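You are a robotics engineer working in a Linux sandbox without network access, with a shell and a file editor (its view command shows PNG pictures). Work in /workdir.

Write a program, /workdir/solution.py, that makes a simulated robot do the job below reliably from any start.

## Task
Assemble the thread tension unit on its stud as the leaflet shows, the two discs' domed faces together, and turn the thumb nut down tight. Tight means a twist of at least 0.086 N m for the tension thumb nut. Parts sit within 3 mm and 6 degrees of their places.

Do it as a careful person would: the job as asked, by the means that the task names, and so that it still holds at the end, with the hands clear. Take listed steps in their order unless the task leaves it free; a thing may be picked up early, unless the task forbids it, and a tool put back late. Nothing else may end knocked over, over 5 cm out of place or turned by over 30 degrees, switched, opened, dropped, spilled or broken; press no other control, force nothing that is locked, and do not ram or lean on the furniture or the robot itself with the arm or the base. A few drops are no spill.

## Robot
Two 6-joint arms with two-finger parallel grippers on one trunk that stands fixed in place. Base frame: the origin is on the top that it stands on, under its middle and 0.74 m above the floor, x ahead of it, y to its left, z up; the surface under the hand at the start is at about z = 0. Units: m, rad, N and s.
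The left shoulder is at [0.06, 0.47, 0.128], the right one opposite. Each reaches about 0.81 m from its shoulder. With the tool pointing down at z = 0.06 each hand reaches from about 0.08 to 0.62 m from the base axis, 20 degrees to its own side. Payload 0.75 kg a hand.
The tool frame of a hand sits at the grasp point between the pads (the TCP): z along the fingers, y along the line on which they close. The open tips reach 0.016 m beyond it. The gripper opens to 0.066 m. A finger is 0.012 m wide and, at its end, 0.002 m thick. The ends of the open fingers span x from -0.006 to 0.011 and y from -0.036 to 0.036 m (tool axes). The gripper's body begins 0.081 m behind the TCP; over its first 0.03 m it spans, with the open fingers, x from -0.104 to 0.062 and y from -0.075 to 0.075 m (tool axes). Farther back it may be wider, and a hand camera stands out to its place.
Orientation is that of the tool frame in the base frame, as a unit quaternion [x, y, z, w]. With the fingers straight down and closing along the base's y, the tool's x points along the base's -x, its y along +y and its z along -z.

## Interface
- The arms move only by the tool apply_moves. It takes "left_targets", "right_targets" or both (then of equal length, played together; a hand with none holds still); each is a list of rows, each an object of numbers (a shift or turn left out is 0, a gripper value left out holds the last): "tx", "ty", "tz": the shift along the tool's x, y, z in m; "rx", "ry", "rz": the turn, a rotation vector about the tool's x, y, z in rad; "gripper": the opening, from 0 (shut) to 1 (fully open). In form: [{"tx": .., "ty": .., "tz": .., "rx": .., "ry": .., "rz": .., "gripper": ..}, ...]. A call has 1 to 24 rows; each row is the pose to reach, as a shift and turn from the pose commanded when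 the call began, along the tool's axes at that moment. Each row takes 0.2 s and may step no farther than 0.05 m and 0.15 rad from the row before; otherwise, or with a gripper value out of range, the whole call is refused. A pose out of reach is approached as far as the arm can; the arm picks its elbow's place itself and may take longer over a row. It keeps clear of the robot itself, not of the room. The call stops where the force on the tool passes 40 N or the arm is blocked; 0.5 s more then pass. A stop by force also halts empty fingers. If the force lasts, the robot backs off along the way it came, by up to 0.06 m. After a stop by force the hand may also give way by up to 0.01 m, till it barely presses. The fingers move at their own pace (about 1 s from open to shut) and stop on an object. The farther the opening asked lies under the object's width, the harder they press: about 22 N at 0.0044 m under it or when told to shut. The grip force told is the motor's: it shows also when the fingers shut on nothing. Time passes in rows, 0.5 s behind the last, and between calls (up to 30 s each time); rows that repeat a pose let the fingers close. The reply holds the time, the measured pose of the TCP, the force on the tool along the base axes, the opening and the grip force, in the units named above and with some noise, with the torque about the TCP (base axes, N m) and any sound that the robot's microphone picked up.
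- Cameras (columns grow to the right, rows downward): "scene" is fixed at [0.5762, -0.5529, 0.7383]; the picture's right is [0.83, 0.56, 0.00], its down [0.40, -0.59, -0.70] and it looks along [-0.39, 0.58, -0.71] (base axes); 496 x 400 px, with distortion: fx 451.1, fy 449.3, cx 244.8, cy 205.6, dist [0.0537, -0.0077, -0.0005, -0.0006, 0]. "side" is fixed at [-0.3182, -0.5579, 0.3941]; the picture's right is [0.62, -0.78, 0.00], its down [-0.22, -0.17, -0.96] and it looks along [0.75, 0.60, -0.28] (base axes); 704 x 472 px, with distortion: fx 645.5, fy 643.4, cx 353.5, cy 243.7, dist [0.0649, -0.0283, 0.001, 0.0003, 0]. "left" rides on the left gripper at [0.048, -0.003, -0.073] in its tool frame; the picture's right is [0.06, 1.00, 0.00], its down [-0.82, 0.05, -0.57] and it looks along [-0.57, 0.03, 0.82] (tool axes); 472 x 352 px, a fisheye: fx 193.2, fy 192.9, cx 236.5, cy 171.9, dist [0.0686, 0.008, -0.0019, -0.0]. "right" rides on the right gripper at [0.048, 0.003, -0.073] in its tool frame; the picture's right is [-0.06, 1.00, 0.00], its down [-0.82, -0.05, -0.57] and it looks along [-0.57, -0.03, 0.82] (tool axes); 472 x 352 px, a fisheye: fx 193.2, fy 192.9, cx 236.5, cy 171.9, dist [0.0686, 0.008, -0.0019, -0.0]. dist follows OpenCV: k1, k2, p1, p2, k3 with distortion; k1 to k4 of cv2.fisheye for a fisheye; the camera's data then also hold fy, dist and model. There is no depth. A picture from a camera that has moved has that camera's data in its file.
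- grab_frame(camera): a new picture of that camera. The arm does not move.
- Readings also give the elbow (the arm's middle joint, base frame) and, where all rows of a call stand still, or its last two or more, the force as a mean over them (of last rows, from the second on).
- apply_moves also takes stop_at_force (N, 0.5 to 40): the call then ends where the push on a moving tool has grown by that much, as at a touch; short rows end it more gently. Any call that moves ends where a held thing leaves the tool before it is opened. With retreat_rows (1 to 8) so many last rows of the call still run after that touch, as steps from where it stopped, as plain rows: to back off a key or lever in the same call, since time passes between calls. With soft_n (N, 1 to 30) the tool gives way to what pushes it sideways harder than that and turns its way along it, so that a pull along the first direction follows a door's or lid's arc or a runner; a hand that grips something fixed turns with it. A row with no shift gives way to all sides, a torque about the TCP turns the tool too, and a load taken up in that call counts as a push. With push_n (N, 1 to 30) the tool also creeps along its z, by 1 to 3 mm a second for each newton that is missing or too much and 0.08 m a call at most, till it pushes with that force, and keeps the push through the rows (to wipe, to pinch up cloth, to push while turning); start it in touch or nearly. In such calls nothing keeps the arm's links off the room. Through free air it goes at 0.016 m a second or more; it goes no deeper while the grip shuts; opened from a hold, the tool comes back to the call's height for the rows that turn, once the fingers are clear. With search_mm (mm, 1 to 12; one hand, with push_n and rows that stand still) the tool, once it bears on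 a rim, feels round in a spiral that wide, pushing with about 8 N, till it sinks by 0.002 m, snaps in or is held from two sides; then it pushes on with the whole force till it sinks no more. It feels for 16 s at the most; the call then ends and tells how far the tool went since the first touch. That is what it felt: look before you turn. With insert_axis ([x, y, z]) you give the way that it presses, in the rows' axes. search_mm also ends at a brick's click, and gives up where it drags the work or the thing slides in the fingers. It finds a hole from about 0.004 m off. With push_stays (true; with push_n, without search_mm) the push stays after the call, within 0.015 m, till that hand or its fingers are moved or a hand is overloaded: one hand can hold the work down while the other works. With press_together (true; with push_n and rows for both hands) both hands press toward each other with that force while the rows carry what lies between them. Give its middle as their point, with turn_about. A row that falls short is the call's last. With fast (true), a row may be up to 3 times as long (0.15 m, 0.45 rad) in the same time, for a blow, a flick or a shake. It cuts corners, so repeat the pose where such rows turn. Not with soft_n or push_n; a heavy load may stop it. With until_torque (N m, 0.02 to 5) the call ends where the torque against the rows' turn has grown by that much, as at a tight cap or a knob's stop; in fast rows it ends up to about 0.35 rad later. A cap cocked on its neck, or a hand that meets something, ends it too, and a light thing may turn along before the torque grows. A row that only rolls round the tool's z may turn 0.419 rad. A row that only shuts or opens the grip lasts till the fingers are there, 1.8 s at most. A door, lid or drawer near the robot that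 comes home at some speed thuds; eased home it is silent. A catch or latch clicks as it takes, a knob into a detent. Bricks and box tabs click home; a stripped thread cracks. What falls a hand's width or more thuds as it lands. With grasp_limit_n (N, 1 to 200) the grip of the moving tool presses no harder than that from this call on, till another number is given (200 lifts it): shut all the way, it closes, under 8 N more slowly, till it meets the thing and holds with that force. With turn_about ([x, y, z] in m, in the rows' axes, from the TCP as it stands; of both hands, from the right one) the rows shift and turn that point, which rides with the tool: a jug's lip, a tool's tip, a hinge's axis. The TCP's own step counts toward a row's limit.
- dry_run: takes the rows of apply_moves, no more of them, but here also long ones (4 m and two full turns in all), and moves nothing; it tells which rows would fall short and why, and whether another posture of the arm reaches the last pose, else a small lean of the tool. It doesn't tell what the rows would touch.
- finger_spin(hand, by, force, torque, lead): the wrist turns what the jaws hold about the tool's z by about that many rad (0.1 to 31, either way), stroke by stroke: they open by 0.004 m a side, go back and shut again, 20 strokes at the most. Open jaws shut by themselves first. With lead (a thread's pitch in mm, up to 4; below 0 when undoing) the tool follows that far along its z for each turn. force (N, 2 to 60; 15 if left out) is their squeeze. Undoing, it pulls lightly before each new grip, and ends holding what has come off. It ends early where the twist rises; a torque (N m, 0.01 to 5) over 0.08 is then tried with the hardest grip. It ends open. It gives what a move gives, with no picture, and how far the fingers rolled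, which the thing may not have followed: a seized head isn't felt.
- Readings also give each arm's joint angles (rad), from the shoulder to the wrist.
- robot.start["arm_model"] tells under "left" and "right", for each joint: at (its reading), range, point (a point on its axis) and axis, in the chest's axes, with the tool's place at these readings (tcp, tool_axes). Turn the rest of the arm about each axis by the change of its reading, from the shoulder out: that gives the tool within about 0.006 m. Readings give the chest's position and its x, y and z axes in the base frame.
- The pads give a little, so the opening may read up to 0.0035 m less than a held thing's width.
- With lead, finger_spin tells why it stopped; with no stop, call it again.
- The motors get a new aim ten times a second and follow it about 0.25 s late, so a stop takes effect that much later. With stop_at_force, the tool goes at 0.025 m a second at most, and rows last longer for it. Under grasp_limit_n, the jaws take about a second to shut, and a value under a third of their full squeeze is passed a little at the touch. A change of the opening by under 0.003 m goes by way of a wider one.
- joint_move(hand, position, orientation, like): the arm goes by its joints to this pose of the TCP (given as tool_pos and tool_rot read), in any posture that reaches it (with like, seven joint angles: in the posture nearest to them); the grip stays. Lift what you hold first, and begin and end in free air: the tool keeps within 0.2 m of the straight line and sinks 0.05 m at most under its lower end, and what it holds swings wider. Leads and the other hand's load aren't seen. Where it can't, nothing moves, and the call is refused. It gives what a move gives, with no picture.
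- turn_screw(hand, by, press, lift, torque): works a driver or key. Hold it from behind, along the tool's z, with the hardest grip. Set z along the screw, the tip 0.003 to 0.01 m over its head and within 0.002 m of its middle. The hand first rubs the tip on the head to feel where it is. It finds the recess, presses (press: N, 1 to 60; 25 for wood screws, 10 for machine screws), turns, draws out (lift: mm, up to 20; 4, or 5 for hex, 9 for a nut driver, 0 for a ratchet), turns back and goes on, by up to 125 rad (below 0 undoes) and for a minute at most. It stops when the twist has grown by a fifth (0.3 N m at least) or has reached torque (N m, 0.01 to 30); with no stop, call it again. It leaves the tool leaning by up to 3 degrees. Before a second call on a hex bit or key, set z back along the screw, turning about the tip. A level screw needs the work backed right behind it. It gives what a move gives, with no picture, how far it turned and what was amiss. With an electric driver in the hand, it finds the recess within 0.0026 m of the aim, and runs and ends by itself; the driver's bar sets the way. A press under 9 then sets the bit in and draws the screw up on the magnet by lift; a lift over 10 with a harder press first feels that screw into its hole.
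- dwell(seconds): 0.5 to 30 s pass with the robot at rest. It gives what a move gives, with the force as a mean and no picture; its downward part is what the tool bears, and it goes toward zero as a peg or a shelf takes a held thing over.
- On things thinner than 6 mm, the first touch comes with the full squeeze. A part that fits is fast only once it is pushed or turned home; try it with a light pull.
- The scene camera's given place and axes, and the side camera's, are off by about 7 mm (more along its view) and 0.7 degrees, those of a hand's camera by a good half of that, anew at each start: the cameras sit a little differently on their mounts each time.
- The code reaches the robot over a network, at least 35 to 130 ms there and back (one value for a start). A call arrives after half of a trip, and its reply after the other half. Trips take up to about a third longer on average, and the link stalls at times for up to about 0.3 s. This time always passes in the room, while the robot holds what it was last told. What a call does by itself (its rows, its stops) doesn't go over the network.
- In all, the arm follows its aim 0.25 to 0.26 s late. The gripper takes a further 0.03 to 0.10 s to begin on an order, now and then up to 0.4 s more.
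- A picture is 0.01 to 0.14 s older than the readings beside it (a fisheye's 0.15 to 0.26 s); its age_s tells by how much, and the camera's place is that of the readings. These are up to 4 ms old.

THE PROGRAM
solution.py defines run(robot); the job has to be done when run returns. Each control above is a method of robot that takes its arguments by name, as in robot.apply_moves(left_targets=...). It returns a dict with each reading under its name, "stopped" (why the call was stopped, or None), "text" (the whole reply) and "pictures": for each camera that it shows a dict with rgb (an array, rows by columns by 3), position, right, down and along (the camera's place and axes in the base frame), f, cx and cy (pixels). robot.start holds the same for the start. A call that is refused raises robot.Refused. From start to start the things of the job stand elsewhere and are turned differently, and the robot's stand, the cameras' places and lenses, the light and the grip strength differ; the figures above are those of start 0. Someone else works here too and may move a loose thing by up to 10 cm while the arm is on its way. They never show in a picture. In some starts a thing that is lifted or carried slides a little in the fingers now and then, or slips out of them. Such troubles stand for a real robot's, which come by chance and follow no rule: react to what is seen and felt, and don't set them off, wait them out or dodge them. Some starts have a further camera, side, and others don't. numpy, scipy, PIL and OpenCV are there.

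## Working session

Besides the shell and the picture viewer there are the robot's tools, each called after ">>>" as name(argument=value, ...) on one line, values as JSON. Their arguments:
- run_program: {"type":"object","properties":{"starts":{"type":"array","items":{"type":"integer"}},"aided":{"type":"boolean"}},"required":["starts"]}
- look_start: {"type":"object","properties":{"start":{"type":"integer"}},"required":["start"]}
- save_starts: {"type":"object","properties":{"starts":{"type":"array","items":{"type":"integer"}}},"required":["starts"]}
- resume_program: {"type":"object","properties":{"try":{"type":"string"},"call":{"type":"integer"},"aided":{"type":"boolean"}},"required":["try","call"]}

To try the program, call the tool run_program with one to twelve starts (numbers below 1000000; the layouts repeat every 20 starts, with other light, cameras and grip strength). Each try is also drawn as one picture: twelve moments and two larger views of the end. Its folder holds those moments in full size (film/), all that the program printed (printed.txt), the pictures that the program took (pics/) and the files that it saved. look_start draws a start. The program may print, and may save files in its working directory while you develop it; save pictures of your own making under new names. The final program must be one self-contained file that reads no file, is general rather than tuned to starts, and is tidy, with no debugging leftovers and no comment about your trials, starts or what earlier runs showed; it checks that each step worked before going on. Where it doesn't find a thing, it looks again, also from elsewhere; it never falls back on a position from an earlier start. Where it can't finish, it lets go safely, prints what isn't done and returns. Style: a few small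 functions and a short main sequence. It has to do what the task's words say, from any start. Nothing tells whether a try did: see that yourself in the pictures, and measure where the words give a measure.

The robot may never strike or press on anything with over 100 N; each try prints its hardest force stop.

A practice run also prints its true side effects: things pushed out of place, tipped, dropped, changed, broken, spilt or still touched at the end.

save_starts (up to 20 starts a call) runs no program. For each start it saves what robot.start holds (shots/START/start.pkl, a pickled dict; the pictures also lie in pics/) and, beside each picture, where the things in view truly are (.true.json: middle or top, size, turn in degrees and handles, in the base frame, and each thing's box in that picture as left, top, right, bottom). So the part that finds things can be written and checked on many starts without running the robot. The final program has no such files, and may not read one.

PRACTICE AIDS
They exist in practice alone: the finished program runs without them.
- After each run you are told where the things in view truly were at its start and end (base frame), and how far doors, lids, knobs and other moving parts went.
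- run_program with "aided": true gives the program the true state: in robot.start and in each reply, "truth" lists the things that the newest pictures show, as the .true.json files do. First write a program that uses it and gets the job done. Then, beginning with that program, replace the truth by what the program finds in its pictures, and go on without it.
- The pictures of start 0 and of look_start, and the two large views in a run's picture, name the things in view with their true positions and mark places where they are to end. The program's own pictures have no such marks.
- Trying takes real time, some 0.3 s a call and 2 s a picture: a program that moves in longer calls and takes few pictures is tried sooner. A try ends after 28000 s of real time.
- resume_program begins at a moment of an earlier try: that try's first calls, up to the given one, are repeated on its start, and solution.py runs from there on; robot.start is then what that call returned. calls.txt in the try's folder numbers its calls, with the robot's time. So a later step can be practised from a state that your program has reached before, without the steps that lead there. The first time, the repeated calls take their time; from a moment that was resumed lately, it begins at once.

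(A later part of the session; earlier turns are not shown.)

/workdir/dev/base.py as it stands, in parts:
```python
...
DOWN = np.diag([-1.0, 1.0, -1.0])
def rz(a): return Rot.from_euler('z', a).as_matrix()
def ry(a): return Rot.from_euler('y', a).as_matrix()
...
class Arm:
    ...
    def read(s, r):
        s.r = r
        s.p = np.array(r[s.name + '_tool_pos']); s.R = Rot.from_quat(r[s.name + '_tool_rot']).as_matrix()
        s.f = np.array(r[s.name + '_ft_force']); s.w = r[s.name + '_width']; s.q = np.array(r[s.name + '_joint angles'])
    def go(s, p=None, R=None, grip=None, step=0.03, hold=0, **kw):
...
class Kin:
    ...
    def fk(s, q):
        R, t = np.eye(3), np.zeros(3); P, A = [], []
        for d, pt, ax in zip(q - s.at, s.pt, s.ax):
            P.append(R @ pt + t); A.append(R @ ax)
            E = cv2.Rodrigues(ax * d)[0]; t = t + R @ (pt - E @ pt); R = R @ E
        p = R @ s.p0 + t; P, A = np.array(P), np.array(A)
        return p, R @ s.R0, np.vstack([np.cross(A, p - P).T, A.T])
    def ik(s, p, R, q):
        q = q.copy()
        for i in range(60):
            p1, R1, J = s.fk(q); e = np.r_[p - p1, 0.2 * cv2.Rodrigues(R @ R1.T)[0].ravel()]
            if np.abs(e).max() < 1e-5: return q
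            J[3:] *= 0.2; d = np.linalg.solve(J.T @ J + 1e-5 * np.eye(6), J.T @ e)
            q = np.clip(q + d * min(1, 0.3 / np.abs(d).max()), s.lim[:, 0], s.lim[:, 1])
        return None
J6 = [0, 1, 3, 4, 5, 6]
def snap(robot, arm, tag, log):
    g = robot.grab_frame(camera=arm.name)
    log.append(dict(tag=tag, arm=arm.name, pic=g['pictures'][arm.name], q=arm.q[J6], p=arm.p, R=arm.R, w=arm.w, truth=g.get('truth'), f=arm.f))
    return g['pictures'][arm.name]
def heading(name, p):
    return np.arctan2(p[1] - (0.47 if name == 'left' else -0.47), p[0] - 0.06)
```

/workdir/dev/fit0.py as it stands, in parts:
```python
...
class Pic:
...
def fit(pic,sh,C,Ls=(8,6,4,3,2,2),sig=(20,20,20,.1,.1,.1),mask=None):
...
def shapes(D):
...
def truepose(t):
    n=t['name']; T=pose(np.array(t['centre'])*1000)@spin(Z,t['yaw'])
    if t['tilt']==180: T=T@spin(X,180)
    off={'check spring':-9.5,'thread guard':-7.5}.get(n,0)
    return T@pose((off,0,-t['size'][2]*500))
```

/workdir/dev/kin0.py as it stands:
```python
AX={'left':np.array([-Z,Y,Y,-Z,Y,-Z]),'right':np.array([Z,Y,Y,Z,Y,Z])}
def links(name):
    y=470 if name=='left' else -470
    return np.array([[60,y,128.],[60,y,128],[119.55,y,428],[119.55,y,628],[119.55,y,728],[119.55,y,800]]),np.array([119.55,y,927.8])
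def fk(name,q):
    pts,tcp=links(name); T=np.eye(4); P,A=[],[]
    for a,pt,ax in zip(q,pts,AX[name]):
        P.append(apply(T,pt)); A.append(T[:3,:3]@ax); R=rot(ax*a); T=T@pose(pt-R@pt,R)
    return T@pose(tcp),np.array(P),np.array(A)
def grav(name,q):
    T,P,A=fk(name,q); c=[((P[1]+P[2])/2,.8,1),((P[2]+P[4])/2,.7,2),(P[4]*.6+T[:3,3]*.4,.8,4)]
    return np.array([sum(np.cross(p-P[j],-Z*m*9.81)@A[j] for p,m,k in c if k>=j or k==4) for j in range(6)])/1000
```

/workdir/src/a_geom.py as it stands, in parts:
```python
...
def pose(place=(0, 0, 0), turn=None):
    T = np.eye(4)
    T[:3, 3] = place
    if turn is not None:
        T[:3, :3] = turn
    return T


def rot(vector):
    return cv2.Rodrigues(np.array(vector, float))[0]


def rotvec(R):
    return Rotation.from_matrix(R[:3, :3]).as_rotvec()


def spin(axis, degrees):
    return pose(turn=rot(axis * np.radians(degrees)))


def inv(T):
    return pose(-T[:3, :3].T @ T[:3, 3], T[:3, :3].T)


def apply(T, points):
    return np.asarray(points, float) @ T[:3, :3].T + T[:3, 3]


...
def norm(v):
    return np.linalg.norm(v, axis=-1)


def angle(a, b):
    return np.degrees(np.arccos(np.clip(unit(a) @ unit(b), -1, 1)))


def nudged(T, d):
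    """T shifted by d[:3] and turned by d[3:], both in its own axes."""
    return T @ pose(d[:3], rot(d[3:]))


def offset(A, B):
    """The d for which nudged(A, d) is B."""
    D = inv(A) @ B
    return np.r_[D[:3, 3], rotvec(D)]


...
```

```bash
cd /workdir; python3 -c "
import pickle,glob,numpy as np
np.set_printoptions(precision=1,suppress=True,linewidth=200)
log=pickle.load(open(sorted(glob.glob('runs/*/log.pkl'))[-1],'rb'))
for t,qc,qm,q,f,m,tt,p,cp in log[:52]: print(t,((q-log[0][3])*1000).round().astype(int),'e',((qc-q)*1000).round().astype(int),(p-log[0][7])*1000)
"
```

```text
jm [0 0 0 0 0 0] e [ 2 -6  1 -2 -6 -5] [0. 0. 0.]
dw [ 0  0  3  0 -4 -2] e [ 2 -6 -2 -2 -2 -3] [ 0.   0.  -1.4]
1 [2 2 7 0 0 0] e [ 2 -6 -3  2 -2 -1] [-1.7  0.7 -3.1]
1 [ 3  2 10  5  0  2] e [ 3 -4 -3  1  2  1] [-3.8  0.6 -4.3]
1 [ 5  2 15  5  0  2] e [ 3 -2 -5  5  6  5] [-5.2  0.8 -5.7]
1 [ 5  6 15 12  7  2] e [ 5 -4 -2  2  3  9] [-6.9  1.7 -7.1]
2 [ 9 11 22 21 14 14] e [ 5 -5 -3  1  4  5] [-11.4   2.7 -11.8]
2 [14 11 29 28 16 19] e [ 4 -1 -4  2 10  8] [-15.8   2.7 -14. ]
2 [17 21 33 38 33 32] e [ 5 -7 -2  0  1  3] [-20.7   4.7 -19.9]
2 [21 23 36 45 38 33] e [ 5 -5  1  1  4 10] [-23.8   5.2 -21.2]
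-2 [21 25 34 43 38 33] e [  1 -11  -3  -5  -4   2] [-23.6   5.3 -21.3]
-2 [19 25 31 31 36 32] e [ -1 -15  -6  -1 -10  -5] [-20.2   5.3 -20.3]
-2 [17 25 26 22 26 21] e [ -3 -19  -7   0  -8  -2] [-16.8   3.7 -19.2]
-2 [12 25 22 15 16 18] e [ -2 -23  -9  -1  -6  -7] [-11.9   2.4 -18.4]
-2 [ 7 25 15  8 10  5] e [ -1 -27  -8  -2  -8  -2] [ -7.1   1.7 -16.2]
-2 [ 2 25 12  1 -4 -2] e [  0 -31 -11  -3  -2  -3] [ -1.5   0.5 -15.3]
-1 [ 2 25  7 -4 -5 -9] e [ -2 -33  -9  -2  -5   0] [  0.1   0.  -13.8]
-1 [ 0 25  0 -9 -7 -9] e [ -2 -35  -5  -1  -7  -4] [  2.   -1.1 -11.9]
-1 [ -2  23  -4 -14  -9  -9] e [ -2 -35  -4   0  -9  -8] [  4.3  -0.9 -11. ]
-1 [ -5  23  -4 -14 -23 -23] e [ -1 -37  -7  -4   1   2] [  7.5  -2.6 -10.7]
-1 [ -7  23  -4 -19 -23 -24] e [ -1 -39 -10  -3  -3  -1] [  9.1  -1.8 -10.4]
-1 [ -9  23  -7 -25 -28 -26] e [ -1 -41 -10  -1  -2  -3] [11.6 -2.4 -9. ]
-1 [ -9  23  -7 -30 -35 -28] e [ -3 -43 -13   0   1  -5] [13.5 -3.2 -8.6]
-1 [-16  21 -11 -30 -35 -42] e [  2 -43 -12  -4  -3   5] [16.3 -2.3 -7.5]
-0.3 [-16  21 -11 -35 -35 -42] e [  2 -44 -13   0  -5   4] [17.3 -2.  -7.1]
-0.3 [-16  21 -14 -35 -35 -42] e [  1 -45 -10  -1  -6   3] [17.7 -2.4 -6.2]
-0.3 [-16  21 -16 -35 -35 -42] e [  0 -45  -9  -3  -7   2] [18.  -2.7 -5.6]
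-0.3 [-16  20 -16 -35 -35 -42] e [  0 -45 -10  -4  -8   1] [18.1 -2.8 -5.1]
-0.3 [-16  20 -21 -40 -37 -42] e [ -1 -45  -6   0  -7  -1] [19.6 -3.4 -3.5]
-0.3 [-16  20 -21 -40 -40 -42] e [ -1 -46  -7  -1  -6  -2] [19.9 -3.9 -3.1]
1 [-16  14 -16 -40 -46 -42] e [  1 -38  -9   3   4   2] [20.  -4.2 -2.2]
1 [-14  14 -16 -37 -46 -40] e [  1 -36  -6   4   8   4] [18.3 -5.  -2.2]
1 [-12  14 -13 -33 -42 -29] e [  1 -34  -6   4   8  -3] [16.2 -4.5 -3.2]
1 [-11  14 -11 -28 -37 -29] e [  2 -32  -5   3   7   1] [14.  -4.  -3.6]
1 [ -9  14   1 -25 -37 -29] e [  2 -30 -14   4  11   5] [11.1 -2.5 -6.8]
1 [ -7  13   1 -21 -30 -19] e [  2 -27 -11   4   8  -1] [ 9.3 -2.1 -6.9]
1 [ -5  13   1 -16 -25 -19] e [  2 -25  -8   3   7   3] [ 7.1 -1.9 -6.8]
1 [ -4  13   1 -12 -14 -17] e [  3 -23  -5   3   0   5] [ 5.1 -0.8 -6.8]
1 [-2 13  1 -9 -9 -7] e [  3 -21  -2   4  -1  -1] [ 3.2 -0.6 -6.7]
1 [ 0 13  7 -4 -9 -7] e [  3 -19  -5   3   3   3] [ 1.1 -0.4 -8.4]
1 [ 0 13  8  3 -4 -5] e [  5 -17  -3   0   2   5] [-1.5  0.2 -8.9]
1 [ 3 13 15  8  2 -3] e [  4 -15  -7  -1   0   7] [ -4.4   1.5 -10.7]
0.2 [ 3 13 15  8  2 -3] e [  4 -15  -6   0   1   8] [ -4.5   1.4 -10.7]
0.2 [ 3 13 15  8  2 -3] e [  4 -14  -6   0   2   9] [ -4.6   1.5 -10.8]
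0.2 [ 3 13 17  8  2 -3] e [  5 -14  -7   1   3  10] [ -4.9   1.6 -11.2]
0.2 [ 3 13 19  8  0 -3] e [  5 -13  -9   2   6  10] [ -4.8   1.9 -12.1]
0.2 [ 9 13 19  8  0  9] e [  0 -13  -8   3   6  -1] [ -6.7   0.9 -12.2]
0.2 [ 9 13 20  8  0 11] e [  0 -13  -8   4   7  -2] [ -6.8   1.  -12.2]
0 [ 9 13 20  8  0 11] e [  0 -13  -8   4   7  -2] [ -6.9   1.  -12.4]
0 [ 9 13 20 10  0 11] e [  0 -13  -8   2   7  -2] [ -7.6   1.  -12.5]
0 [ 9 13 20 12  0 11] e [  0 -13  -8   0   7  -2] [ -7.8   1.1 -12.6]
30 [ 68 -19   1 125 119 126] e [  1 -41 -19   7   8   3] [-63.2  -0.8  11.7]
```

```bash
cd /workdir; cat >> dev/base.py <<'E'
def play(A, K, qs, grip=None, **kw):
    rows=[]
    for q in qs:
        p,R,_=K.fk(q)
        row=dict(zip(('tx','ty','tz','rx','ry','rz'),map(float,np.r_[A.cR.T@(p-A.cp),Rot.from_matrix(A.cR.T@R).as_rotvec()])))
        if grip is not None: row['gripper']=float(grip)
        rows.append(row)
    A.read(A.robot.apply_moves(**{A.name+'_targets':rows},**kw)); A.cp,A.cR=p,R
    return A.r
E
cat dev/base.py > solution.py; cat >> solution.py <<'E'
def run(robot):
    L = Arm(robot, 'left'); log=[]; pl=[]
    K = Kin(robot.start,'left'); rng=np.random.default_rng(0)
    p=np.array([0.32,0.0,0.16]); Rm=rz(-0.9)@DOWN
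    R=Arm(robot,'right'); R.go([0.3,-0.35,0.25])
    r=robot.joint_move(hand='left',position=list(p),orientation=list(Rot.from_matrix(Rm).as_quat())); L.read(r); L.cp,L.cR=p,Rm
    q0=K.ik(p,Rm,L.q[J6])
    def rec(tag,q): log.append((tag,q,L.p,L.R,L.cp,L.cR,L.q[J6],K.fk(q)[2]))
    for tag,w,n in (('all',[.02,-.04,-.03,.03,.04,.04],2),('all4',[.02,-.04,-.03,.03,.04,.04],4),('wr',[0,0,0,.03,.04,0],2),('wr-',[0,0,0,-.03,-.04,0],2),('wr1',[0,0,0,.02,.025,0],1)):
        w=np.array(w)
        for i in range(10):
            q=q0+(w!=0)*rng.uniform(-1,1,6)*np.array([2,2,2,5,5,5])*1e-3*(i>3)
            play(L,K,[q+w,q+w]+[q+w*(1-(k+1)/n) for k in range(n)]+[q]); rec(tag,q)
            if i==9: 
                for k in range(2): L.read(robot.dwell(seconds=1.0)); rec(tag+' dwell',q)
    for j in range(6):
        for s in (1,-1,1,-1):
            w=np.eye(6)[j]*.07*s; play(L,K,[q0+w,q0+w,q0+w/2,q0,q0,q0]); snap(robot,L,f'{j} {s}',pl)
    pickle.dump((log,pl),open('log.pkl','wb'))
E
```

```text
(no output)
```

>>> run_program(starts=[0], aided=true)

```text
start 0: the program ran to its end; ended at 146 s after 110 calls; force stops 0; side effects: none; picture: runs/007_start0/film.png
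truly, at the start (base frame, m): tension stud block middle [0.342, -0.021, 0.064], turned 45.0 degrees; spring barrel middle [0.359, 0.31, 0.021], turned -114.0 degrees; check spring middle [0.274, 0.205, 0.025], turned 0.0 degrees; thread guard middle [0.288, 0.117, 0.019], turned 15.0 degrees; tension disc middle [0.355, 0.14, 0.023], turned -90.0 degrees; tension disc middle [0.355, 0.22, 0.023], turned -90.0 degrees; release washer middle [0.265, -0.145, 0.023], turned -90.0 degrees; beehive spring middle [0.376, -0.243, 0.019], turned -127.0 degrees; stop washer middle [0.265, -0.3, 0.023], turned -90.0 degrees; numbered dial middle [0.355, -0.16, 0.018], turned -90.0 degrees; tension thumb nut middle [0.315, -0.209, 0.019], turned 16.0 degrees; tension unit board middle [0.35, -0.01, 0.014], turned -90.0 degrees; tension unit leaflet middle [0.615, 0.02, 0.133], turned -92.0 degrees; blue shorts middle [0.296, -0.545, 0.031]; grey mending basket middle [0.31, -0.544, 0.03], turned -90.0 degrees
truly, at the end (base frame, m): tension stud block middle [0.342, -0.021, 0.064], turned 45.0 degrees; spring barrel middle [0.359, 0.31, 0.021], turned -114.0 degrees; check spring middle [0.274, 0.205, 0.025], turned 0.0 degrees; thread guard middle [0.288, 0.117, 0.019], turned 15.0 degrees; tension disc middle [0.355, 0.14, 0.023], turned -90.0 degrees; tension disc middle [0.355, 0.22, 0.023], turned -90.0 degrees; release washer middle [0.265, -0.145, 0.023], turned -90.0 degrees; beehive spring middle [0.376, -0.243, 0.019], turned -127.0 degrees; stop washer middle [0.265, -0.3, 0.023], turned -90.0 degrees; numbered dial middle [0.355, -0.16, 0.018], turned -90.0 degrees; tension thumb nut middle [0.315, -0.209, 0.019], turned 16.0 degrees; tension unit board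 middle [0.35, -0.01, 0.014], turned -90.0 degrees; blue shorts middle [0.296, -0.545, 0.031]; tension unit leaflet middle [0.615, 0.02, 0.133], turned -92.0 degrees; grey mending basket middle [0.31, -0.544, 0.03], turned -90.0 degrees; hand crank board middle [0.2, -0.01, -0.239], turned -90.0 degrees
```

```bash
cd /workdir; cat > dev/t6.py <<'E'
exec(open('dev/fit0.py').read()); import glob
np.set_printoptions(precision=2)
log,pl=pickle.load(open(sorted(glob.glob('runs/*/log.pkl'))[-1],'rb'))
H=rot(Z*-1.065); by={}
for t,q,p,R,cp,cR,qm,J in log: by.setdefault(t,[]).append(H.T@(p-cp)*1000)
for t,v in by.items(): print(t); print(np.array(v).T.round(1))
D=pickle.load(open('dev/ba0.pkl','rb'))[1]; S=shapes(D)['tension stud block']
t=[t for t in pl[0]['truth'] if 'block' in t['name']][0]; B=truepose(t)
p0=Pic(pl[0]['pic']); g0=cv2.cvtColor(p0.rgb,cv2.COLOR_RGB2GRAY).astype(np.float32)
C,m=fit(p0,S,inv(p0.T)@B,Ls=(12,10,8,6,4,3,2,2)); Bw=p0.T@C
for l in pl:
    pic=Pic(l['pic']); C,m=fit(pic,S,inv(pic.T)@Bw,Ls=(4,3,2,2),sig=(2,2,2,.005,.005,.005))
    e=pic.T@C@inv(Bw); tip=apply(Bw,[0,0,30]); print(l['tag'],H.T@(apply(e,tip)-tip),np.degrees(H.T@rotvec(e)))
E
python3 dev/t6.py
```

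```text
all
[[ -1.3   0.7   0.   -2.1  -0.8  -0.3  -1.3  -0.8   0.1  -0.4]
 [  0.   -3.1  -1.8  -1.8  -0.9  -0.4  -0.1   0.    0.3  -1.1]
 [ -4.7  -3.9  -3.1 -12.   -7.9  -4.1  -9.9  -0.8  -2.2  -4.6]]
all dwell
[[-0.4 -0.5]
 [-1.  -0.9]
 [-5.1 -5.5]]
all4
[[-2.  -0.7 -0.1  0.4  0.2 -1.8 -1.  -1.3 -1.8 -1.7]
 [-0.6 -2.7 -1.2 -1.  -2.2 -1.  -1.  -1.7 -0.1 -1.4]
 [-8.8 -7.4 -3.3 -3.3 -3.7 -6.6 -7.9 -9.4 -5.5 -5.4]]
all4 dwell
[[-1.7 -1.8]
 [-1.2 -1.3]
 [-5.9 -6.3]]
wr
[[ -2.2  -1.5  -2.2  -3.   -1.   -1.2  -1.8  -0.3  -1.   -1.8]
 [ -0.9  -1.   -1.2  -0.1  -0.7  -0.5  -0.4  -0.1  -1.   -0. ]
 [ -7.7 -11.4 -11.3 -10.3 -10.7 -10.6  -9.8  -8.3 -13.5 -15.3]]
wr dwell
[[ -1.7  -1.6]
 [  0.   -0. ]
 [-15.2 -15.1]]
wr-
[[ -0.8  -0.6  -0.5  -0.   -1.   -0.3   0.3   0.5   0.1   1.1]
 [ -0.2   0.6   0.6   0.6   0.7   0.   -0.1   0.4  -0.1  -0.4]
 [-12.8 -14.5 -12.  -14.2 -11.   -8.7 -10.2 -11.7 -11.8 -10.3]]
wr- dwell
[[  0.8   0.8]
 [ -0.3  -0.2]
 [-10.6 -11.4]]
wr1
[[ -1.5  -3.4  -2.4  -0.6  -2.7  -1.7  -2.4  -2.4  -2.7  -2.2]
 [ -1.2  -1.3  -1.2  -1.1  -0.6  -0.3   0.1   0.3  -0.1  -0.3]
 [-13.6 -15.7 -14.2 -13.  -12.8 -14.5 -14.1 -14.5 -14.1 -12.4]]
wr1 dwell
[[ -2.   -1.8]
 [ -0.3  -0.4]
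 [-12.2 -12.1]]
0 1 [-0.   -0.    0.02] [ 0.   -0.   -0.01]
0 -1 [-0.27 -0.37  0.11] [ 0.11 -0.01  0.03]
0 1 [-0.13 -0.37  0.09] [ 0.12 -0.01  0.  ]
0 -1 [-0.62 -0.26  0.56] [ 0.05 -0.06  0.01]
1 1 [-0.14 -1.27  0.1 ] [0.1  0.08 0.02]
1 -1 [-0.11 -0.13  0.12] [0.04 0.02 0.01]
1 1 [-0.06 -0.87  0.15] [0.15 0.07 0.01]
1 -1 [-0.13 -0.01 -0.01] [ 0.08 -0.02  0.07]
2 1 [ 0.09 -0.38  0.22] [ 0.09 -0.01  0.02]
2 -1 [-0.22 -0.36 -0.02] [ 0.01 -0.04  0.02]
2 1 [ 0.12 -0.49 -0.16] [0.13 0.08 0.04]
2 -1 [-0.14 -0.27 -0.05] [ 0.   -0.09  0.02]
3 1 [-0.17 -0.14  0.22] [0.01 0.02 0.01]
3 -1 [-0.26 -0.6  -0.08] [ 0.16  0.13 -0.02]
3 1 [-0.09 -0.46  0.24] [ 0.14 -0.04  0.02]
3 -1 [ 0.12 -0.23 -0.02] [ 0.1  -0.03  0.04]
4 1 [-0.07 -0.55  0.28] [ 0.13 -0.01  0.06]
4 -1 [-0.4  -0.24  0.29] [ 0.06 -0.03  0.09]
4 1 [-0.26 -0.26 -0.14] [-0.09 -0.04  0.07]
4 -1 [-0.06 -0.25 -0.01] [ 0.06 -0.    0.08]
5 1 [ 0.06 -0.23 -0.35] [-0.03 -0.05  0.01]
5 -1 [-0.07 -0.23 -0.15] [ 0.15 -0.01  0.02]
5 1 [-0.3  -0.49  0.05] [ 0.17 -0.02  0.01]
5 -1 [-0.45 -0.38  0.36] [ 0.05 -0.04  0.03]
```

```bash
cd /workdir; cat > dev/t6.py <<'E'
exec(open('dev/fit0.py').read()); exec(open('dev/kin0.py').read()); import glob
np.set_printoptions(precision=1)
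log,pl=pickle.load(open(sorted(glob.glob('runs/*/log.pkl'))[-1],'rb'))
for t,q,p,R,cp,cR,qm,J in log[:4]+log[24:56]: 
    print(t,((q-log[0][1])*1000).round().astype(int),((qm-log[0][6])*1000).round().astype(int),(fk('left',qm)[0][:3,3]-p*1000))
E
python3 dev/t6.py
```

```text
all [0 0 0 0 0 0] [0 0 0 0 0 0] [-0.3  0.3  0.4]
all [0 0 0 0 0 0] [  7  13 -24   0   9   9] [-0.6 -0.4 -0.2]
all [0 0 0 0 0 0] [  3   7 -17   0   7   2] [0.  0.2 0.1]
all [0 0 0 0 0 0] [ 3  7 14  0 -9  0] [ 0.1 -0.1 -0.2]
wr [0 0 0 0 0 0] [ 1 13 -8  1 12 -4] [-0.   0.2 -1.1]
wr [0 0 0 0 0 0] [ 1 13  2  1  0 -2] [ 0.1  0.2 -0.4]
wr [0 0 0 0 0 0] [ 0 13  2  3  3 -4] [ 0.4  0.3 -0.5]
wr [0 0 0 0 0 0] [ 1 13 -1 -2 10 -2] [-0.1  0.  -0.6]
wr [ 0  0  0  3 -1  0] [ 1 13  0  3 -2 -2] [ 0.1  0.1 -0.5]
wr [ 0  0  0  2 -2  0] [ 1 13 -1  0 -2 -2] [ 0.2  0.  -0.3]
wr [ 0  0  0 -4 -1  0] [ 1 13 -5 -5  5  0] [-0.  -0.1  0.1]
wr [ 0  0  0 -2 -2  0] [  1  14 -12  -4   3  -2] [-0.1 -0.   0.1]
wr [ 0  0  0  5 -2  0] [ 1 14  6  7 -9 -2] [-0.  -0.2 -0.1]
wr [0 0 0 5 4 0] [ 1 14 13  1 -4  0] [ 0.1  0.  -0.3]
wr dwell [0 0 0 5 4 0] [ 1 14 13  1 -4  0] [-0.   0.1 -0.4]
wr dwell [0 0 0 5 4 0] [ 1 14 13  1 -4  0] [-0.   0.2 -0.5]
wr- [0 0 0 0 0 0] [ 1 14  4 -2 -5  0] [-0.1  0.1 -0.2]
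wr- [0 0 0 0 0 0] [  1  14   9  -5 -11   0] [-0.2 -0.1  0. ]
wr- [0 0 0 0 0 0] [ 1 14  0 -7 -4 -2] [0.1 0.1 0.2]
wr- [0 0 0 0 0 0] [  1  14   9  -5 -14   0] [-0.2 -0.2 -0.3]
wr- [ 0  0  0 -4  0  0] [  1  14  -3 -11   2  -2] [-0.1  0.2  0.1]
wr- [ 0  0  0  2 -4  0] [  1  14 -12   0   2  -2] [-0.3  0.1  0.5]
wr- [0 0 0 3 4 0] [ 1 14 -7  0  3 -2] [-0.1  0.1  0.5]
wr- [0 0 0 1 0 0] [ 1 14 -1 -5 -7  2] [0.  0.3 0.2]
wr- [0 0 0 0 0 0] [ 1 14 -1 -5 -5  2] [0.2 0.4 0.3]
wr- [0 0 0 3 0 0] [ 1 14 -7  1 -7  0] [ 0.2 -0.   0.6]
wr- dwell [0 0 0 3 0 0] [ 1 14 -5  1 -7  0] [ 0.1 -0.   0.3]
wr- dwell [0 0 0 3 0 0] [ 1 14 -3  1 -7  0] [-0.2  0.1  0.5]
wr1 [0 0 0 0 0 0] [ 1 14  4  3 -2  0] [-0.   0.   0.7]
wr1 [0 0 0 0 0 0] [ 1 14 13  5  0  0] [-0.3 -0.1  0.2]
wr1 [0 0 0 0 0 0] [ 1 14  7  3  0  0] [-0.1  0.   0.4]
wr1 [0 0 0 0 0 0] [ 0 14  4  3 -7 -2] [0.4 0.1 0. ]
wr1 [ 0  0  0 -4 -1  0] [ 0 14  4 -2  5 -2] [-0.1  0.4 -0.1]
wr1 [0 0 0 2 3 0] [ 0 14  9  1 -2 -2] [0.3 0.2 0.1]
wr1 [0 0 0 5 0 0] [ 0 14  7  3  0 -2] [0.1 0.1 0.3]
wr1 [ 0  0  0  2 -2  0] [ 0 14  9  0 -4 -2] [ 0.  -0.   0.1]
```

```bash
cd /workdir; cat dev/base.py > solution.py; cat >> solution.py <<'E'
def run(robot):
    log=[]; rng=np.random.default_rng(1)
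    for name,sg in (('left',1),('right',-1)):
        A=Arm(robot,name); K=Kin(robot.start,name)
        p=np.array([0.25,sg*0.33,0.2]); Rm=rz(-sg*0.6)@DOWN
        A.read(robot.joint_move(hand=name,position=list(p),orientation=list(Rot.from_matrix(Rm).as_quat()))); A.cp,A.cR=p,Rm
    for name,sg in (('left',1),('right',-1)):
        A=Arm(robot,name); K=Kin(robot.start,name)
        for i in range(9):
            p=np.array([rng.uniform(.18,.36),sg*rng.uniform(0,.33),rng.uniform(.06,.17)])
            if abs(p[1])<0.22: p[2]=rng.uniform(.17,.2)
            Rm=rz(heading(name,p)+rng.uniform(-1.5,1.5))@ry(rng.uniform(-.2,.3))@DOWN
            q0=K.ik(p,Rm,K.at)
            if q0 is None: continue
            pp=p.copy(); pp[2]=.2
            try: A.read(robot.joint_move(hand=name,position=list(pp),orientation=list(Rot.from_matrix(Rm).as_quat())))
            except robot.Refused as e: print(e); continue
            A.cp,A.cR=pp,Rm; A.go(p,Rm)
            w=np.array([.03,.04,.035,.04,.04,.04])*rng.choice([-1,1],6)
            for s in (1,-1):
                a=w*s; play(A,K,[q0+a*.5,q0+a]+[q0+a*(1-(k+1)/6) for k in range(6)]+[q0])
                log.append((name,q0,K.ik(A.p,A.R,q0),-np.sign(a),A.f,A.r[name+'_wrist_torque'],A.q[J6]))
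            A.go(pp,Rm)
        p=np.array([0.25,sg*0.33,0.2]); Rm=rz(-sg*0.6)@DOWN
        A.read(robot.joint_move(hand=name,position=list(p),orientation=list(Rot.from_matrix(Rm).as_quat())))
    pickle.dump(log,open('log.pkl','wb'))
E
```

```text
(no output)
```

>>> run_program(starts=[0,9])

```text
start 0: the program ran to its end; ended at 149 s after 90 calls; force stops 0; side effects: none; picture: runs/008_start0/film.png
truly, at the start (base frame, m): tension stud block middle [0.342, -0.021, 0.064], turned 45.0 degrees; spring barrel middle [0.359, 0.31, 0.021], turned -114.0 degrees; check spring middle [0.274, 0.205, 0.025], turned 0.0 degrees; thread guard middle [0.288, 0.117, 0.019], turned 15.0 degrees; tension disc middle [0.355, 0.14, 0.023], turned -90.0 degrees; tension disc middle [0.355, 0.22, 0.023], turned -90.0 degrees; release washer middle [0.265, -0.145, 0.023], turned -90.0 degrees; beehive spring middle [0.376, -0.243, 0.019], turned -127.0 degrees; stop washer middle [0.265, -0.3, 0.023], turned -90.0 degrees; numbered dial middle [0.355, -0.16, 0.018], turned -90.0 degrees; tension thumb nut middle [0.315, -0.209, 0.019], turned 16.0 degrees; tension unit board middle [0.35, -0.01, 0.014], turned -90.0 degrees; tension unit leaflet middle [0.615, 0.02, 0.133], turned -92.0 degrees; blue shorts middle [0.296, -0.545, 0.031]; grey mending basket middle [0.31, -0.544, 0.03], turned -90.0 degrees
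truly, at the end (base frame, m): tension stud block middle [0.342, -0.021, 0.064], turned 45.0 degrees; spring barrel middle [0.359, 0.31, 0.021], turned -114.0 degrees; check spring middle [0.274, 0.205, 0.025], turned 0.0 degrees; thread guard middle [0.288, 0.117, 0.019], turned 15.0 degrees; tension disc middle [0.355, 0.14, 0.023], turned -90.0 degrees; tension disc middle [0.355, 0.22, 0.023], turned -90.0 degrees; release washer middle [0.265, -0.145, 0.023], turned -90.0 degrees; beehive spring middle [0.376, -0.243, 0.019], turned -127.0 degrees; stop washer middle [0.265, -0.3, 0.023], turned -90.0 degrees; numbered dial middle [0.355, -0.16, 0.018], turned -90.0 degrees; tension thumb nut middle [0.315, -0.209, 0.019], turned 16.0 degrees; red t-shirt middle [0.315, 0.526, 0.036]; cream mending basket middle [0.31, 0.524, 0.03], turned -90.0 degrees; blue shorts middle [0.296, -0.545, 0.031]; grey mending basket middle [0.31, -0.544, 0.03], turned -90.0 degrees; tension unit board middle [0.35, -0.01, 0.014], turned -90.0 degrees
it found no way there; nothing moved

start 9: the program ran to its end; ended at 152 s after 90 calls; force stops 0; side effects: none; picture: runs/008_start9/film.png
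truly, at the start (base frame, m): tension stud block middle [0.355, 0.02, 0.064], turned -136.0 degrees; spring barrel middle [0.23, 0.072, 0.021], turned -4.0 degrees; check spring middle [0.274, 0.205, 0.025], turned 0.0 degrees; thread guard middle [0.21, 0.195, 0.019], turned 93.0 degrees; tension disc middle [0.355, 0.14, 0.023], turned -90.0 degrees; tension disc middle [0.355, 0.22, 0.023], turned -90.0 degrees; release washer middle [0.265, -0.145, 0.023], turned -90.0 degrees; beehive spring middle [0.393, -0.085, 0.019], turned -118.0 degrees; stop washer middle [0.265, -0.3, 0.023], turned -90.0 degrees; numbered dial middle [0.355, -0.16, 0.018], turned -90.0 degrees; tension thumb nut middle [0.438, -0.177, 0.019], turned -141.0 degrees; tension unit board middle [0.35, -0.01, 0.014], turned -90.0 degrees; tension unit leaflet middle [0.605, -0.01, 0.133], turned -90.0 degrees; blue shorts middle [0.296, -0.545, 0.031]
truly, at the end (base frame, m): tension stud block middle [0.355, 0.02, 0.064], turned -136.0 degrees; spring barrel middle [0.23, 0.072, 0.021], turned -4.0 degrees; check spring middle [0.274, 0.205, 0.025], turned 0.0 degrees; thread guard middle [0.21, 0.195, 0.019], turned 93.0 degrees; tension disc middle [0.355, 0.14, 0.023], turned -90.0 degrees; tension disc middle [0.355, 0.22, 0.023], turned -90.0 degrees; release washer middle [0.265, -0.145, 0.023], turned -90.0 degrees; beehive spring middle [0.393, -0.085, 0.019], turned -118.0 degrees; stop washer middle [0.265, -0.3, 0.023], turned -90.0 degrees; numbered dial middle [0.355, -0.16, 0.018], turned -90.0 degrees; tension thumb nut middle [0.438, -0.177, 0.019], turned -141.0 degrees; red t-shirt middle [0.315, 0.525, 0.036]; blue shorts middle [0.296, -0.545, 0.031]; cream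 mending basket middle [0.31, 0.524, 0.03], turned -90.0 degrees; grey mending basket middle [0.31, -0.544, 0.03], turned -90.0 degrees; tension unit board middle [0.35, -0.01, 0.014], turned -90.0 degrees
it found no way there; nothing moved
```

```bash
cd /workdir; cat > dev/t7.py <<'E'
exec(open('dev/fit0.py').read()); exec(open('dev/kin0.py').read()); import glob
np.set_printoptions(precision=1)
for f in sorted(glob.glob('runs/*/log.pkl'))[-2:]:
  log=pickle.load(open(f,'rb'))
  for arm in ('left','right'):
    L=[l for l in log if l[0]==arm and l[2] is not None]; print(f,arm,len(L))
    E=np.array([l[1]-l[2] for l in L])*1000; S=np.array([l[3] for l in L]); G=np.array([grav(arm,l[1]) for l in L])
    for j in range(6):
        A=np.c_[np.ones(len(L)),S[:,j]]
        if j in(1,2,4): A=np.c_[A,G[:,j],abs(G[:,j])*S[:,j]]
        x=np.linalg.lstsq(A,E[:,j],rcond=None)[0]; print(' ',j,x,'rms',np.std(E[:,j]-A@x).round(1),'mean+',E[S[:,j]>0,j].mean().round(1),'mean-',E[S[:,j]<0,j].mean().round(1),'g',G[:,j].min().round(1),G[:,j].max().round(1))
E
python3 dev/t7.py
```

```text
runs/008_start0/log.pkl left 16
  0 [-0.6  2.6] rms 2.0 mean+ 2.0 mean- -3.2 g 0.0 0.0
  1 [-3.  16.2 -3.2 -0.1] rms 2.6 mean+ -3.8 mean- -35.3 g 3.0 7.9
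  2 [ 6.4  6.  -3.9 -0.1] rms 3.2 mean+ -0.5 mean- -11.7 g 2.9 3.5
  3 [0.8 2.7] rms 2.3 mean+ 3.4 mean- -1.9 g -0.0 0.1
  4 [ -0.8   4.3 -17.1  -9.5] rms 1.4 mean+ 3.3 mean- -4.3 g -0.1 0.1
  5 [-0.4  2.7] rms 3.3 mean+ 2.3 mean- -3.1 g -0.0 0.0
runs/008_start0/log.pkl right 18
  0 [0.6 2.8] rms 1.9 mean+ 3.4 mean- -2.2 g 0.0 0.0
  1 [ 1.1 10.2 -3.7  1.3] rms 3.0 mean+ 0.6 mean- -31.0 g 2.7 6.2
  2 [-18.4  23.    3.2  -4.7] rms 2.4 mean+ -0.4 mean- -16.1 g 2.8 3.4
  3 [-1.   2.4] rms 2.4 mean+ 1.4 mean- -3.4 g -0.1 0.1
  4 [0.8 3.8 0.6 7.5] rms 2.6 mean+ 5.1 mean- -3.5 g -0.2 0.1
  5 [0.4 3.2] rms 2.3 mean+ 3.6 mean- -2.8 g -0.0 0.0
runs/008_start9/log.pkl left 16
  0 [0.3 2.6] rms 1.9 mean+ 2.9 mean- -2.2 g 0.0 0.0
  1 [-12.4   7.1  -0.8   1.8] rms 4.7 mean+ -0.4 mean- -32.8 g 3.0 7.9
  2 [-26.3 -14.5   5.4   6.6] rms 8.7 mean+ -2.1 mean- -15.7 g 2.9 3.5
  3 [-0.6  2.2] rms 2.1 mean+ 1.6 mean- -2.8 g -0.0 0.1
  4 [ -0.2   4.7 -49.  -41.9] rms 3.8 mean+ 3.2 mean- -2.0 g -0.1 0.1
  5 [-0.   2.9] rms 2.6 mean+ 2.9 mean- -3.0 g -0.0 0.0
runs/008_start9/log.pkl right 18
  0 [-0.6  1.6] rms 2.0 mean+ 1.0 mean- -2.3 g 0.0 0.0
  1 [-2.  11.7 -3.7  0.9] rms 2.6 mean+ -2.4 mean- -33.9 g 2.7 6.2
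  2 [-27.7  -0.7   6.8   2.3] rms 2.3 mean+ 0.7 mean- -12.3 g 2.8 3.4
  3 [-0.2  3.3] rms 2.8 mean+ 3.1 mean- -3.5 g -0.1 0.1
  4 [-0.   4.6 -7.2 -4.5] rms 2.4 mean+ 4.4 mean- -4.1 g -0.2 0.1
  5 [-1.1  4.2] rms 2.4 mean+ 3.1 mean- -5.2 g -0.0 0.0
```

```bash
cd /workdir; cat > src/b_arm.py <<'E'


# ---------------------------------------------------------------- the arms

OPEN = 66.0                                                     # mm between the open pads
FRICTION = np.array([2.5, 16.0, 6.5, 2.6, 4.0, 3.0]) * 1e-3    # rad by which each joint trails
LOWEST = np.array([-2.9, -1.5, 0.3, -2.9, 0.3, -2.9])           # the joints' ranges, with a margin
HIGHEST = np.array([2.9, 1.35, 2.8, 2.9, 2.12, 2.9])


class Trouble(Exception):
    """A step did not work out."""


class Arm:
    """Kinematics of one arm, and moves that make up for the sag and friction of its joints."""

    def __init__(self, robot, name):
        self.robot, self.name = robot, name
        model, chest = robot.start["arm_model"][name], np.array(robot.start["chest position"])
        points = 1000 * (np.array([model["point"][i] for i in (1, 3, 5)] + [model["tcp"]]) + chest)
        self.shoulder, self.links = points[0], norm(np.diff(points, axis=0))
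        self.side = np.sign(self.shoulder[1])
        self.error = np.zeros(12)       # of the six joint readings, and of the camera's mount
        self.drift = np.zeros(6)        # -1..1: the way each joint moved last
        self.aim = None                 # the pose last commanded, while it is known
        self.note(robot.start)
        self.mount = inv(self.forward(self.reading)) @ camera_pose(robot.start["pictures"][name])

    def note(self, reply):
        turn = Rotation.from_quat(reply[self.name + "_tool_rot"]).as_matrix()
        self.reading = self.inverse(pose(1000 * np.array(reply[self.name + "_tool_pos"]), turn))
        self.width = 1000 * reply[self.name + "_width"]
        self.force = np.array(reply[self.name + "_ft_force"])
        return reply

    @property
    def joints(self):
        return self.reading + self.error[:6]

    @property
    def tool(self):
        return self.forward(self.joints)

    def frames(self, q):
        T, frames = pose(self.shoulder), []
        for axis, turn, length in zip((Z, Y, Y, Z, Y, Z), q, (0, *self.links[:2], 0, 0, self.links[2])):
            T = T @ pose(turn=rot(axis * turn)) @ pose(Z * length)
            frames.append(T)
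        return frames

    def forward(self, q):
        return self.frames(q)[-1]

    def inverse(self, T):
        upper, fore, hand = self.links
        wrist = T[:3, 3] - hand * T[:3, 2] - self.shoulder
        elbow = np.arccos(np.clip((wrist @ wrist - upper ** 2 - fore ** 2) / (2 * upper * fore), -1, 1))
        swing = np.arctan2(wrist[1], wrist[0])
        lift = np.arctan2(norm(wrist[:2]), wrist[2]) - np.arctan2(fore * np.sin(elbow), upper + fore * np.cos(elbow))
        R = (rot(Z * swing) @ rot(Y * (lift + elbow))).T @ T[:3, :3]
        return np.array([swing, lift, elbow, np.arctan2(R[1, 2], R[0, 2]),
                         np.arccos(np.clip(R[2, 2], -1, 1)), np.arctan2(R[2, 1], -R[2, 0])])

    def reaches(self, T, margin=0.0):
        q = self.inverse(T)
        return bool(np.all(q > LOWEST + margin) and np.all(q < HIGHEST - margin))

    def facing(self, place, turn=0.0, lean=0.0):
        """The tool at place, fingers down, camera toward the shoulder; turned, and leant (+: camera higher)."""
        heading = np.degrees(np.arctan2(place[1] - self.shoulder[1], place[0] - self.shoulder[0]))
        return pose(place) @ spin(Z, heading + turn) @ spin(Y, 180 + lean)

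    def command(self, q):
        """The pose to ask for so that the joints truly come to q."""
        reach = norm((self.frames(q)[2][:3, 3] - self.shoulder)[:2])
        sag = np.array([0, -4.5e-5 * reach, -7.3e-3, 0, 0, 0])
        return self.forward(q - self.error[:6] + sag + FRICTION * self.drift)

    def play(self, path, grip=None, **options):
        """Run through the joint angles of path, one row each."""
        if self.aim is None:
            self.take_aim()
        aims, last = [], self.joints
        for q in path:
            self.drift = np.clip(self.drift + (q - last) / 0.002, -1, 1)
            aims.append(self.command(q))
            last = q
        for first in range(0, len(aims), 24):
            reply = self.send([offset(self.aim, T) for T in aims[first:first + 24]], grip, **options)
        return reply

    def send(self, steps, grip=None, **options):
        """One call of apply_moves, with rows of mm and rad from the present aim."""
        rows = [dict(zip(("tx", "ty", "tz", "rx", "ry", "rz"), map(float, np.r_[d[:3] / 1000, d[3:]]))) for d in steps]
        if grip is not None:
            rows = [dict(row, gripper=float(np.clip(grip / OPEN, 0, 1))) for row in rows]
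        reply = self.note(self.robot.apply_moves(**{self.name + "_targets": rows}, **options))
        self.aim = None if self.aim is None or reply["stopped"] else nudged(self.aim, steps[-1])
        if reply["stopped"] and not options:
            raise Trouble(f"the {self.name} arm was stopped: {reply['stopped']}")
        return reply

    def take_aim(self):
        """Rows count from the last command; make that a known pose again."""
        self.drift[:] = 0
        aim = self.command(self.joints)
        self.note(self.robot.joint_move(hand=self.name, position=(aim[:3, 3] / 1000).tolist(),
                                        orientation=Rotation.from_matrix(aim[:3, :3]).as_quat().tolist()))
        self.aim = aim

    def line(self, goal, step, start=None):
        """Joint angles along the straight way to goal; the wrist rolls the way that its range allows."""
        start = self.tool if start is None else start
        first, last = self.inverse(start), self.inverse(goal)
        turn = np.abs(last - first)
        count = int(max(norm(goal[:3, 3] - start[:3, 3]) / step,
                        (turn[[0, 3, 5]].sum() + np.radians(angle(start[:3, 2], goal[:3, 2]))) / 0.12)) + 1
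        path = []
        for share in np.arange(1, count + 1) / count:
            q = first + (last - first) * share
            T = pose(start[:3, 3] + (goal[:3, 3] - start[:3, 3]) * share, self.forward(q)[:3, :3])
            path.append(self.inverse(T))
        return path

    def go(self, *goals, step=35.0, grip=None):
        """Move through the poses on straight lines, step mm a row."""
        path, start = [], self.tool
        for goal in goals:
            if not self.reaches(goal, -0.08):
                raise Trouble(f"the {self.name} arm does not reach there")
            path += self.line(goal, step, start)
            path, start = path + path[-1:], goal
        self.play(path, grip)

    def grip(self, width, **options):
        self.send([np.zeros(6)] * 2, width, **options)


def camera_pose(data):
    axes = np.array([data["right"], data["down"], data["along"]]).T
    return pose(1000 * np.array(data["position"]), Rotation.from_matrix(axes).as_matrix())
E
cat > dev/exp_head.py <<'E'

import pickle
np.set_printoptions(precision=2, suppress=True, linewidth=170)
def cal0(L, R):
    sl=np.array([-1,1,1,-1,1,-1]); 
    L.error=np.r_[np.radians([-0.735,-0.199+.22,0.058-.18,2.692,0.482,1.513])*sl,1.958,2.117,4.08,np.radians([0.092,0.28,0.097])]
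    R.error=np.r_[np.radians([0.092,-0.703+.22,0.953-.31,-0.028,-0.994,-1.238]),-0.215,1.46,-6.145,np.radians([0.114,0.353,0.191])]
LOG=[]
def snap(A,tag):
    g=A.robot.grab_frame(camera=A.name); d=g['pictures'][A.name]
    LOG.append(dict(tag=tag,arm=A.name,pic=d,reading=A.reading.copy(),tool=A.tool,w=A.width,truth=g.get('truth'),error=A.error.copy(),mount=A.mount)); pickle.dump(LOG,open('log.pkl','wb'))
    return g
def truth(r,name):
    return [t for t in r['truth'] if name in t['name']]
def show(A,tag,goal=None):
    print(tag,A.tool[:3,3],'' if goal is None else (A.tool[:3,3]-goal[:3,3],np.degrees(offset(goal,A.tool)[3:])),'f',A.force,'w',round(A.width,1))
def settle(A,goal,tol=1.0,n=6):
    for i in range(n):
        if norm(A.tool[:3,3]-goal[:3,3])<tol: break
        A.go(goal)
    return i
E
cat src/a_geom.py src/b_arm.py dev/exp_head.py > solution.py; cat >> solution.py <<'E'
def run(robot):
    L,R=Arm(robot,'left'),Arm(robot,'right'); cal0(L,R)
    R.go(R.facing([250,-330,200])); show(R,'park')
    for w in (66,44,24,8,0):
        R.grip(w); snap(R,f'finger {w}'); show(R,'finger')
    R.grip(66)
    at=lambda x,y,z,yaw=45: pose((x,y,z))@spin(Z,yaw-180)@spin(Y,180)
    L.go(L.facing([300,50,200]))
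    g=L.facing([342,-21,140]); print(L.reaches(g), L.inverse(g))
    g=at(342,-21,140)@spin(Y,0); print(L.reaches(g), L.inverse(g))
    g=at(342,-21,140,225)@spin(Y,0); print(L.reaches(g), L.inverse(g))
    L.go(R.facing([250,330,200]).copy()@pose() if False else L.facing([250,330,200]))
    g=at(342,-21,140,225); R.go(g,grip=30); show(R,'above',g); settle(R,g); show(R,'above',g); snap(R,'above')
    g=at(342,-21,92,225); R.go(g,step=8); show(R,'at',g); settle(R,g); show(R,'at',g); snap(R,'at')
    R.note(robot.dwell(seconds=1.0)); show(R,'dwell')
    R.grip(0); show(R,'grip'); print(truth(snap(R,'grip'),'block'))
    g=at(342,-21,125,225); R.go(g,step=5); show(R,'lift',g); R.note(robot.dwell(seconds=1.0)); show(R,'dwell'); print(truth(snap(R,'lift'),'block'))
    g=at(265,-10,125,225+40); R.go(g,step=10); show(R,'carry',g); print(truth(snap(R,'carry'),'block'))
    g=at(265,-10,92,225+40); R.go(g,step=4); show(R,'down',g); print(truth(snap(R,'down'),'block'))
    R.grip(30); R.go(at(265,-10,160,265),step=10); print(truth(snap(R,'up'),'block'))
    # see the left fingers from the side
    R.go(R.facing([250,-250,220]),grip=66)
    L.go(pose((260,60,200))@spin(Y,180),grip=20)
    for yaw,lean in ((90,-50),(90,-40),(50,-50)):
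        g=pose((260,-10,200))@spin(Z,yaw)@spin(Y,180+lean)@pose((0,0,0))
        print(R.reaches(g),R.inverse(g)); R.go(g); snap(R,'other'); LOG[-1]['other']=L.tool; LOG[-1]['ow']=L.width
    pickle.dump(LOG,open('log.pkl','wb'))
E
cat > dev/last.sh <<'E'
#!/bin/bash
ls -d /workdir/runs/* | tail -${1:-1}
E
chmod +x dev/last.sh
```

```text
(no output)
```

>>> run_program(starts=[0], aided=true)

```text
start 0: the program ran to its end; ended at 65 s after 50 calls; force stops 0; side effects: none; picture: runs/009_start0/film.png
truly, at the start (base frame, m): tension stud block middle [0.342, -0.021, 0.064], turned 45.0 degrees; spring barrel middle [0.359, 0.31, 0.021], turned -114.0 degrees; check spring middle [0.274, 0.205, 0.025], turned 0.0 degrees; thread guard middle [0.288, 0.117, 0.019], turned 15.0 degrees; tension disc middle [0.355, 0.14, 0.023], turned -90.0 degrees; tension disc middle [0.355, 0.22, 0.023], turned -90.0 degrees; release washer middle [0.265, -0.145, 0.023], turned -90.0 degrees; beehive spring middle [0.376, -0.243, 0.019], turned -127.0 degrees; stop washer middle [0.265, -0.3, 0.023], turned -90.0 degrees; numbered dial middle [0.355, -0.16, 0.018], turned -90.0 degrees; tension thumb nut middle [0.315, -0.209, 0.019], turned 16.0 degrees; tension unit board middle [0.35, -0.01, 0.014], turned -90.0 degrees; tension unit leaflet middle [0.615, 0.02, 0.133], turned -92.0 degrees; blue shorts middle [0.296, -0.545, 0.031]; grey mending basket middle [0.31, -0.544, 0.03], turned -90.0 degrees
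truly, at the end (base frame, m): tension stud block middle [0.278, -0.01, 0.064], turned 61.0 degrees; spring barrel middle [0.359, 0.31, 0.021], turned -114.0 degrees; check spring middle [0.274, 0.205, 0.025], turned 0.0 degrees; thread guard middle [0.288, 0.117, 0.019], turned 15.0 degrees; tension disc middle [0.355, 0.14, 0.023], turned -90.0 degrees; tension disc middle [0.355, 0.22, 0.023], turned -90.0 degrees; release washer middle [0.265, -0.145, 0.023], turned -90.0 degrees; beehive spring middle [0.376, -0.243, 0.019], turned -127.0 degrees; stop washer middle [0.265, -0.3, 0.023], turned -90.0 degrees; numbered dial middle [0.355, -0.16, 0.018], turned -90.0 degrees; tension thumb nut middle [0.315, -0.209, 0.019], turned 16.0 degrees; tension unit board middle [0.35, -0.01, 0.014], turned -90.0 degrees; tension unit leaflet middle [0.615, 0.02, 0.133], turned -92.0 degrees
park [ 249.39 -330.79  201.12]  f [2.8 2.6 2. ] w 66.1
finger [ 249.29 -330.99  200.92]  f [3.9 2.8 2.2] w 66.1
finger [ 248.99 -331.29  201.22]  f [1.7 2.5 2.5] w 44.0
finger [ 249.19 -331.39  201.12]  f [2.9 2.  2.2] w 24.0
finger [ 249.19 -331.49  201.12]  f [ 0.2  1.1 -0.5] w 7.9
finger [ 249.29 -331.69  201.22]  f [ 1.   0.9 -0.9] w 0.0
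False [-1.05  1.15  0.13  0.    1.86  0.  ]
False [-1.05  1.15  0.13 -0.    1.86  1.31]
False [-1.05  1.15  0.13  0.    1.86 -1.84]
above [341.12 -19.95 140.  ] (array([-0.88,  1.05, -0.  ]), array([-0.18, -0.2 ,  0.24])) f [-4.3 -8.5 -2.6] w 30.4
above [342.43 -20.64 139.6 ] (array([ 0.43,  0.36, -0.4 ]), array([ 0.29, -0.13, -0.02])) f [0.4 1.4 0.5] w 30.4
at [341.16 -21.85  91.9 ] (array([-0.84, -0.85, -0.1 ]), array([-0.01, -0.01, -0.02])) f [1.2 1.7 2.3] w 30.4
at [341.57 -21.44  92.3 ] (array([-0.43, -0.44,  0.3 ]), array([ 0.05,  0.14, -0.02])) f [-3.9 -7.1 -1.6] w 30.4
dwell [341.87 -21.33  92.6 ]  f [-4.3 -5.4 -1.2] w 30.4
grip [343.07 -21.23  92.81]  f [2.2 2.8 4.3] w 5.9
[{'name': 'tension stud block', 'centre': [0.342, -0.021, 0.064], 'size': [0.1, 0.08, 0.104], 'yaw': 45.0, 'tilt': 0, 'foot_top_z': [0.012, 0.116]}]
lift [341.71 -22.88 114.15] (array([ -0.29,  -1.88, -10.85]), array([0.16, 1.06, 0.09])) f [ -2.4  -2.8 -13.9] w 5.9
dwell [341.61 -22.98 115.55]  f [ -2.1  -5.8 -13.3] w 5.9
[{'name': 'tension stud block', 'centre': [0.342, -0.022, 0.064], 'size': [0.1, 0.08, 0.104], 'yaw': 45.0, 'tilt': 0, 'foot_top_z': [0.012, 0.116]}]
carry [278.65 -13.44 115.3 ] (array([13.65, -3.44, -9.7 ]), array([0.68, 0.83, 1.2 ])) f [ 9.7  7.5 -2.9] w 5.8
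[{'name': 'tension stud block', 'centre': [0.278, -0.01, 0.064], 'size': [0.1, 0.08, 0.104], 'yaw': 61.0, 'tilt': 0, 'foot_top_z': [0.012, 0.116]}]
down [278.2  -12.72 110.89] (array([13.2 , -2.72, 18.89]), array([ 1.72, -1.96,  0.95])) f [ 9.5  3.4 12.5] w 5.9
[{'name': 'tension stud block', 'centre': [0.278, -0.01, 0.064], 'size': [0.1, 0.08, 0.104], 'yaw': 61.0, 'tilt': 0, 'foot_top_z': [0.012, 0.116]}]
[{'name': 'tension stud block', 'centre': [0.278, -0.01, 0.064], 'size': [0.1, 0.08, 0.104], 'yaw': 61.0, 'tilt': 0, 'foot_top_z': [0.012, 0.116]}]
True [ 0.99  0.27  1.62  0.8   0.62 -1.09]
True [ 1.03  0.31  1.48  0.49  0.79 -0.79]
True [ 1.28  0.24  1.66 -0.67  0.51  0.88]
```

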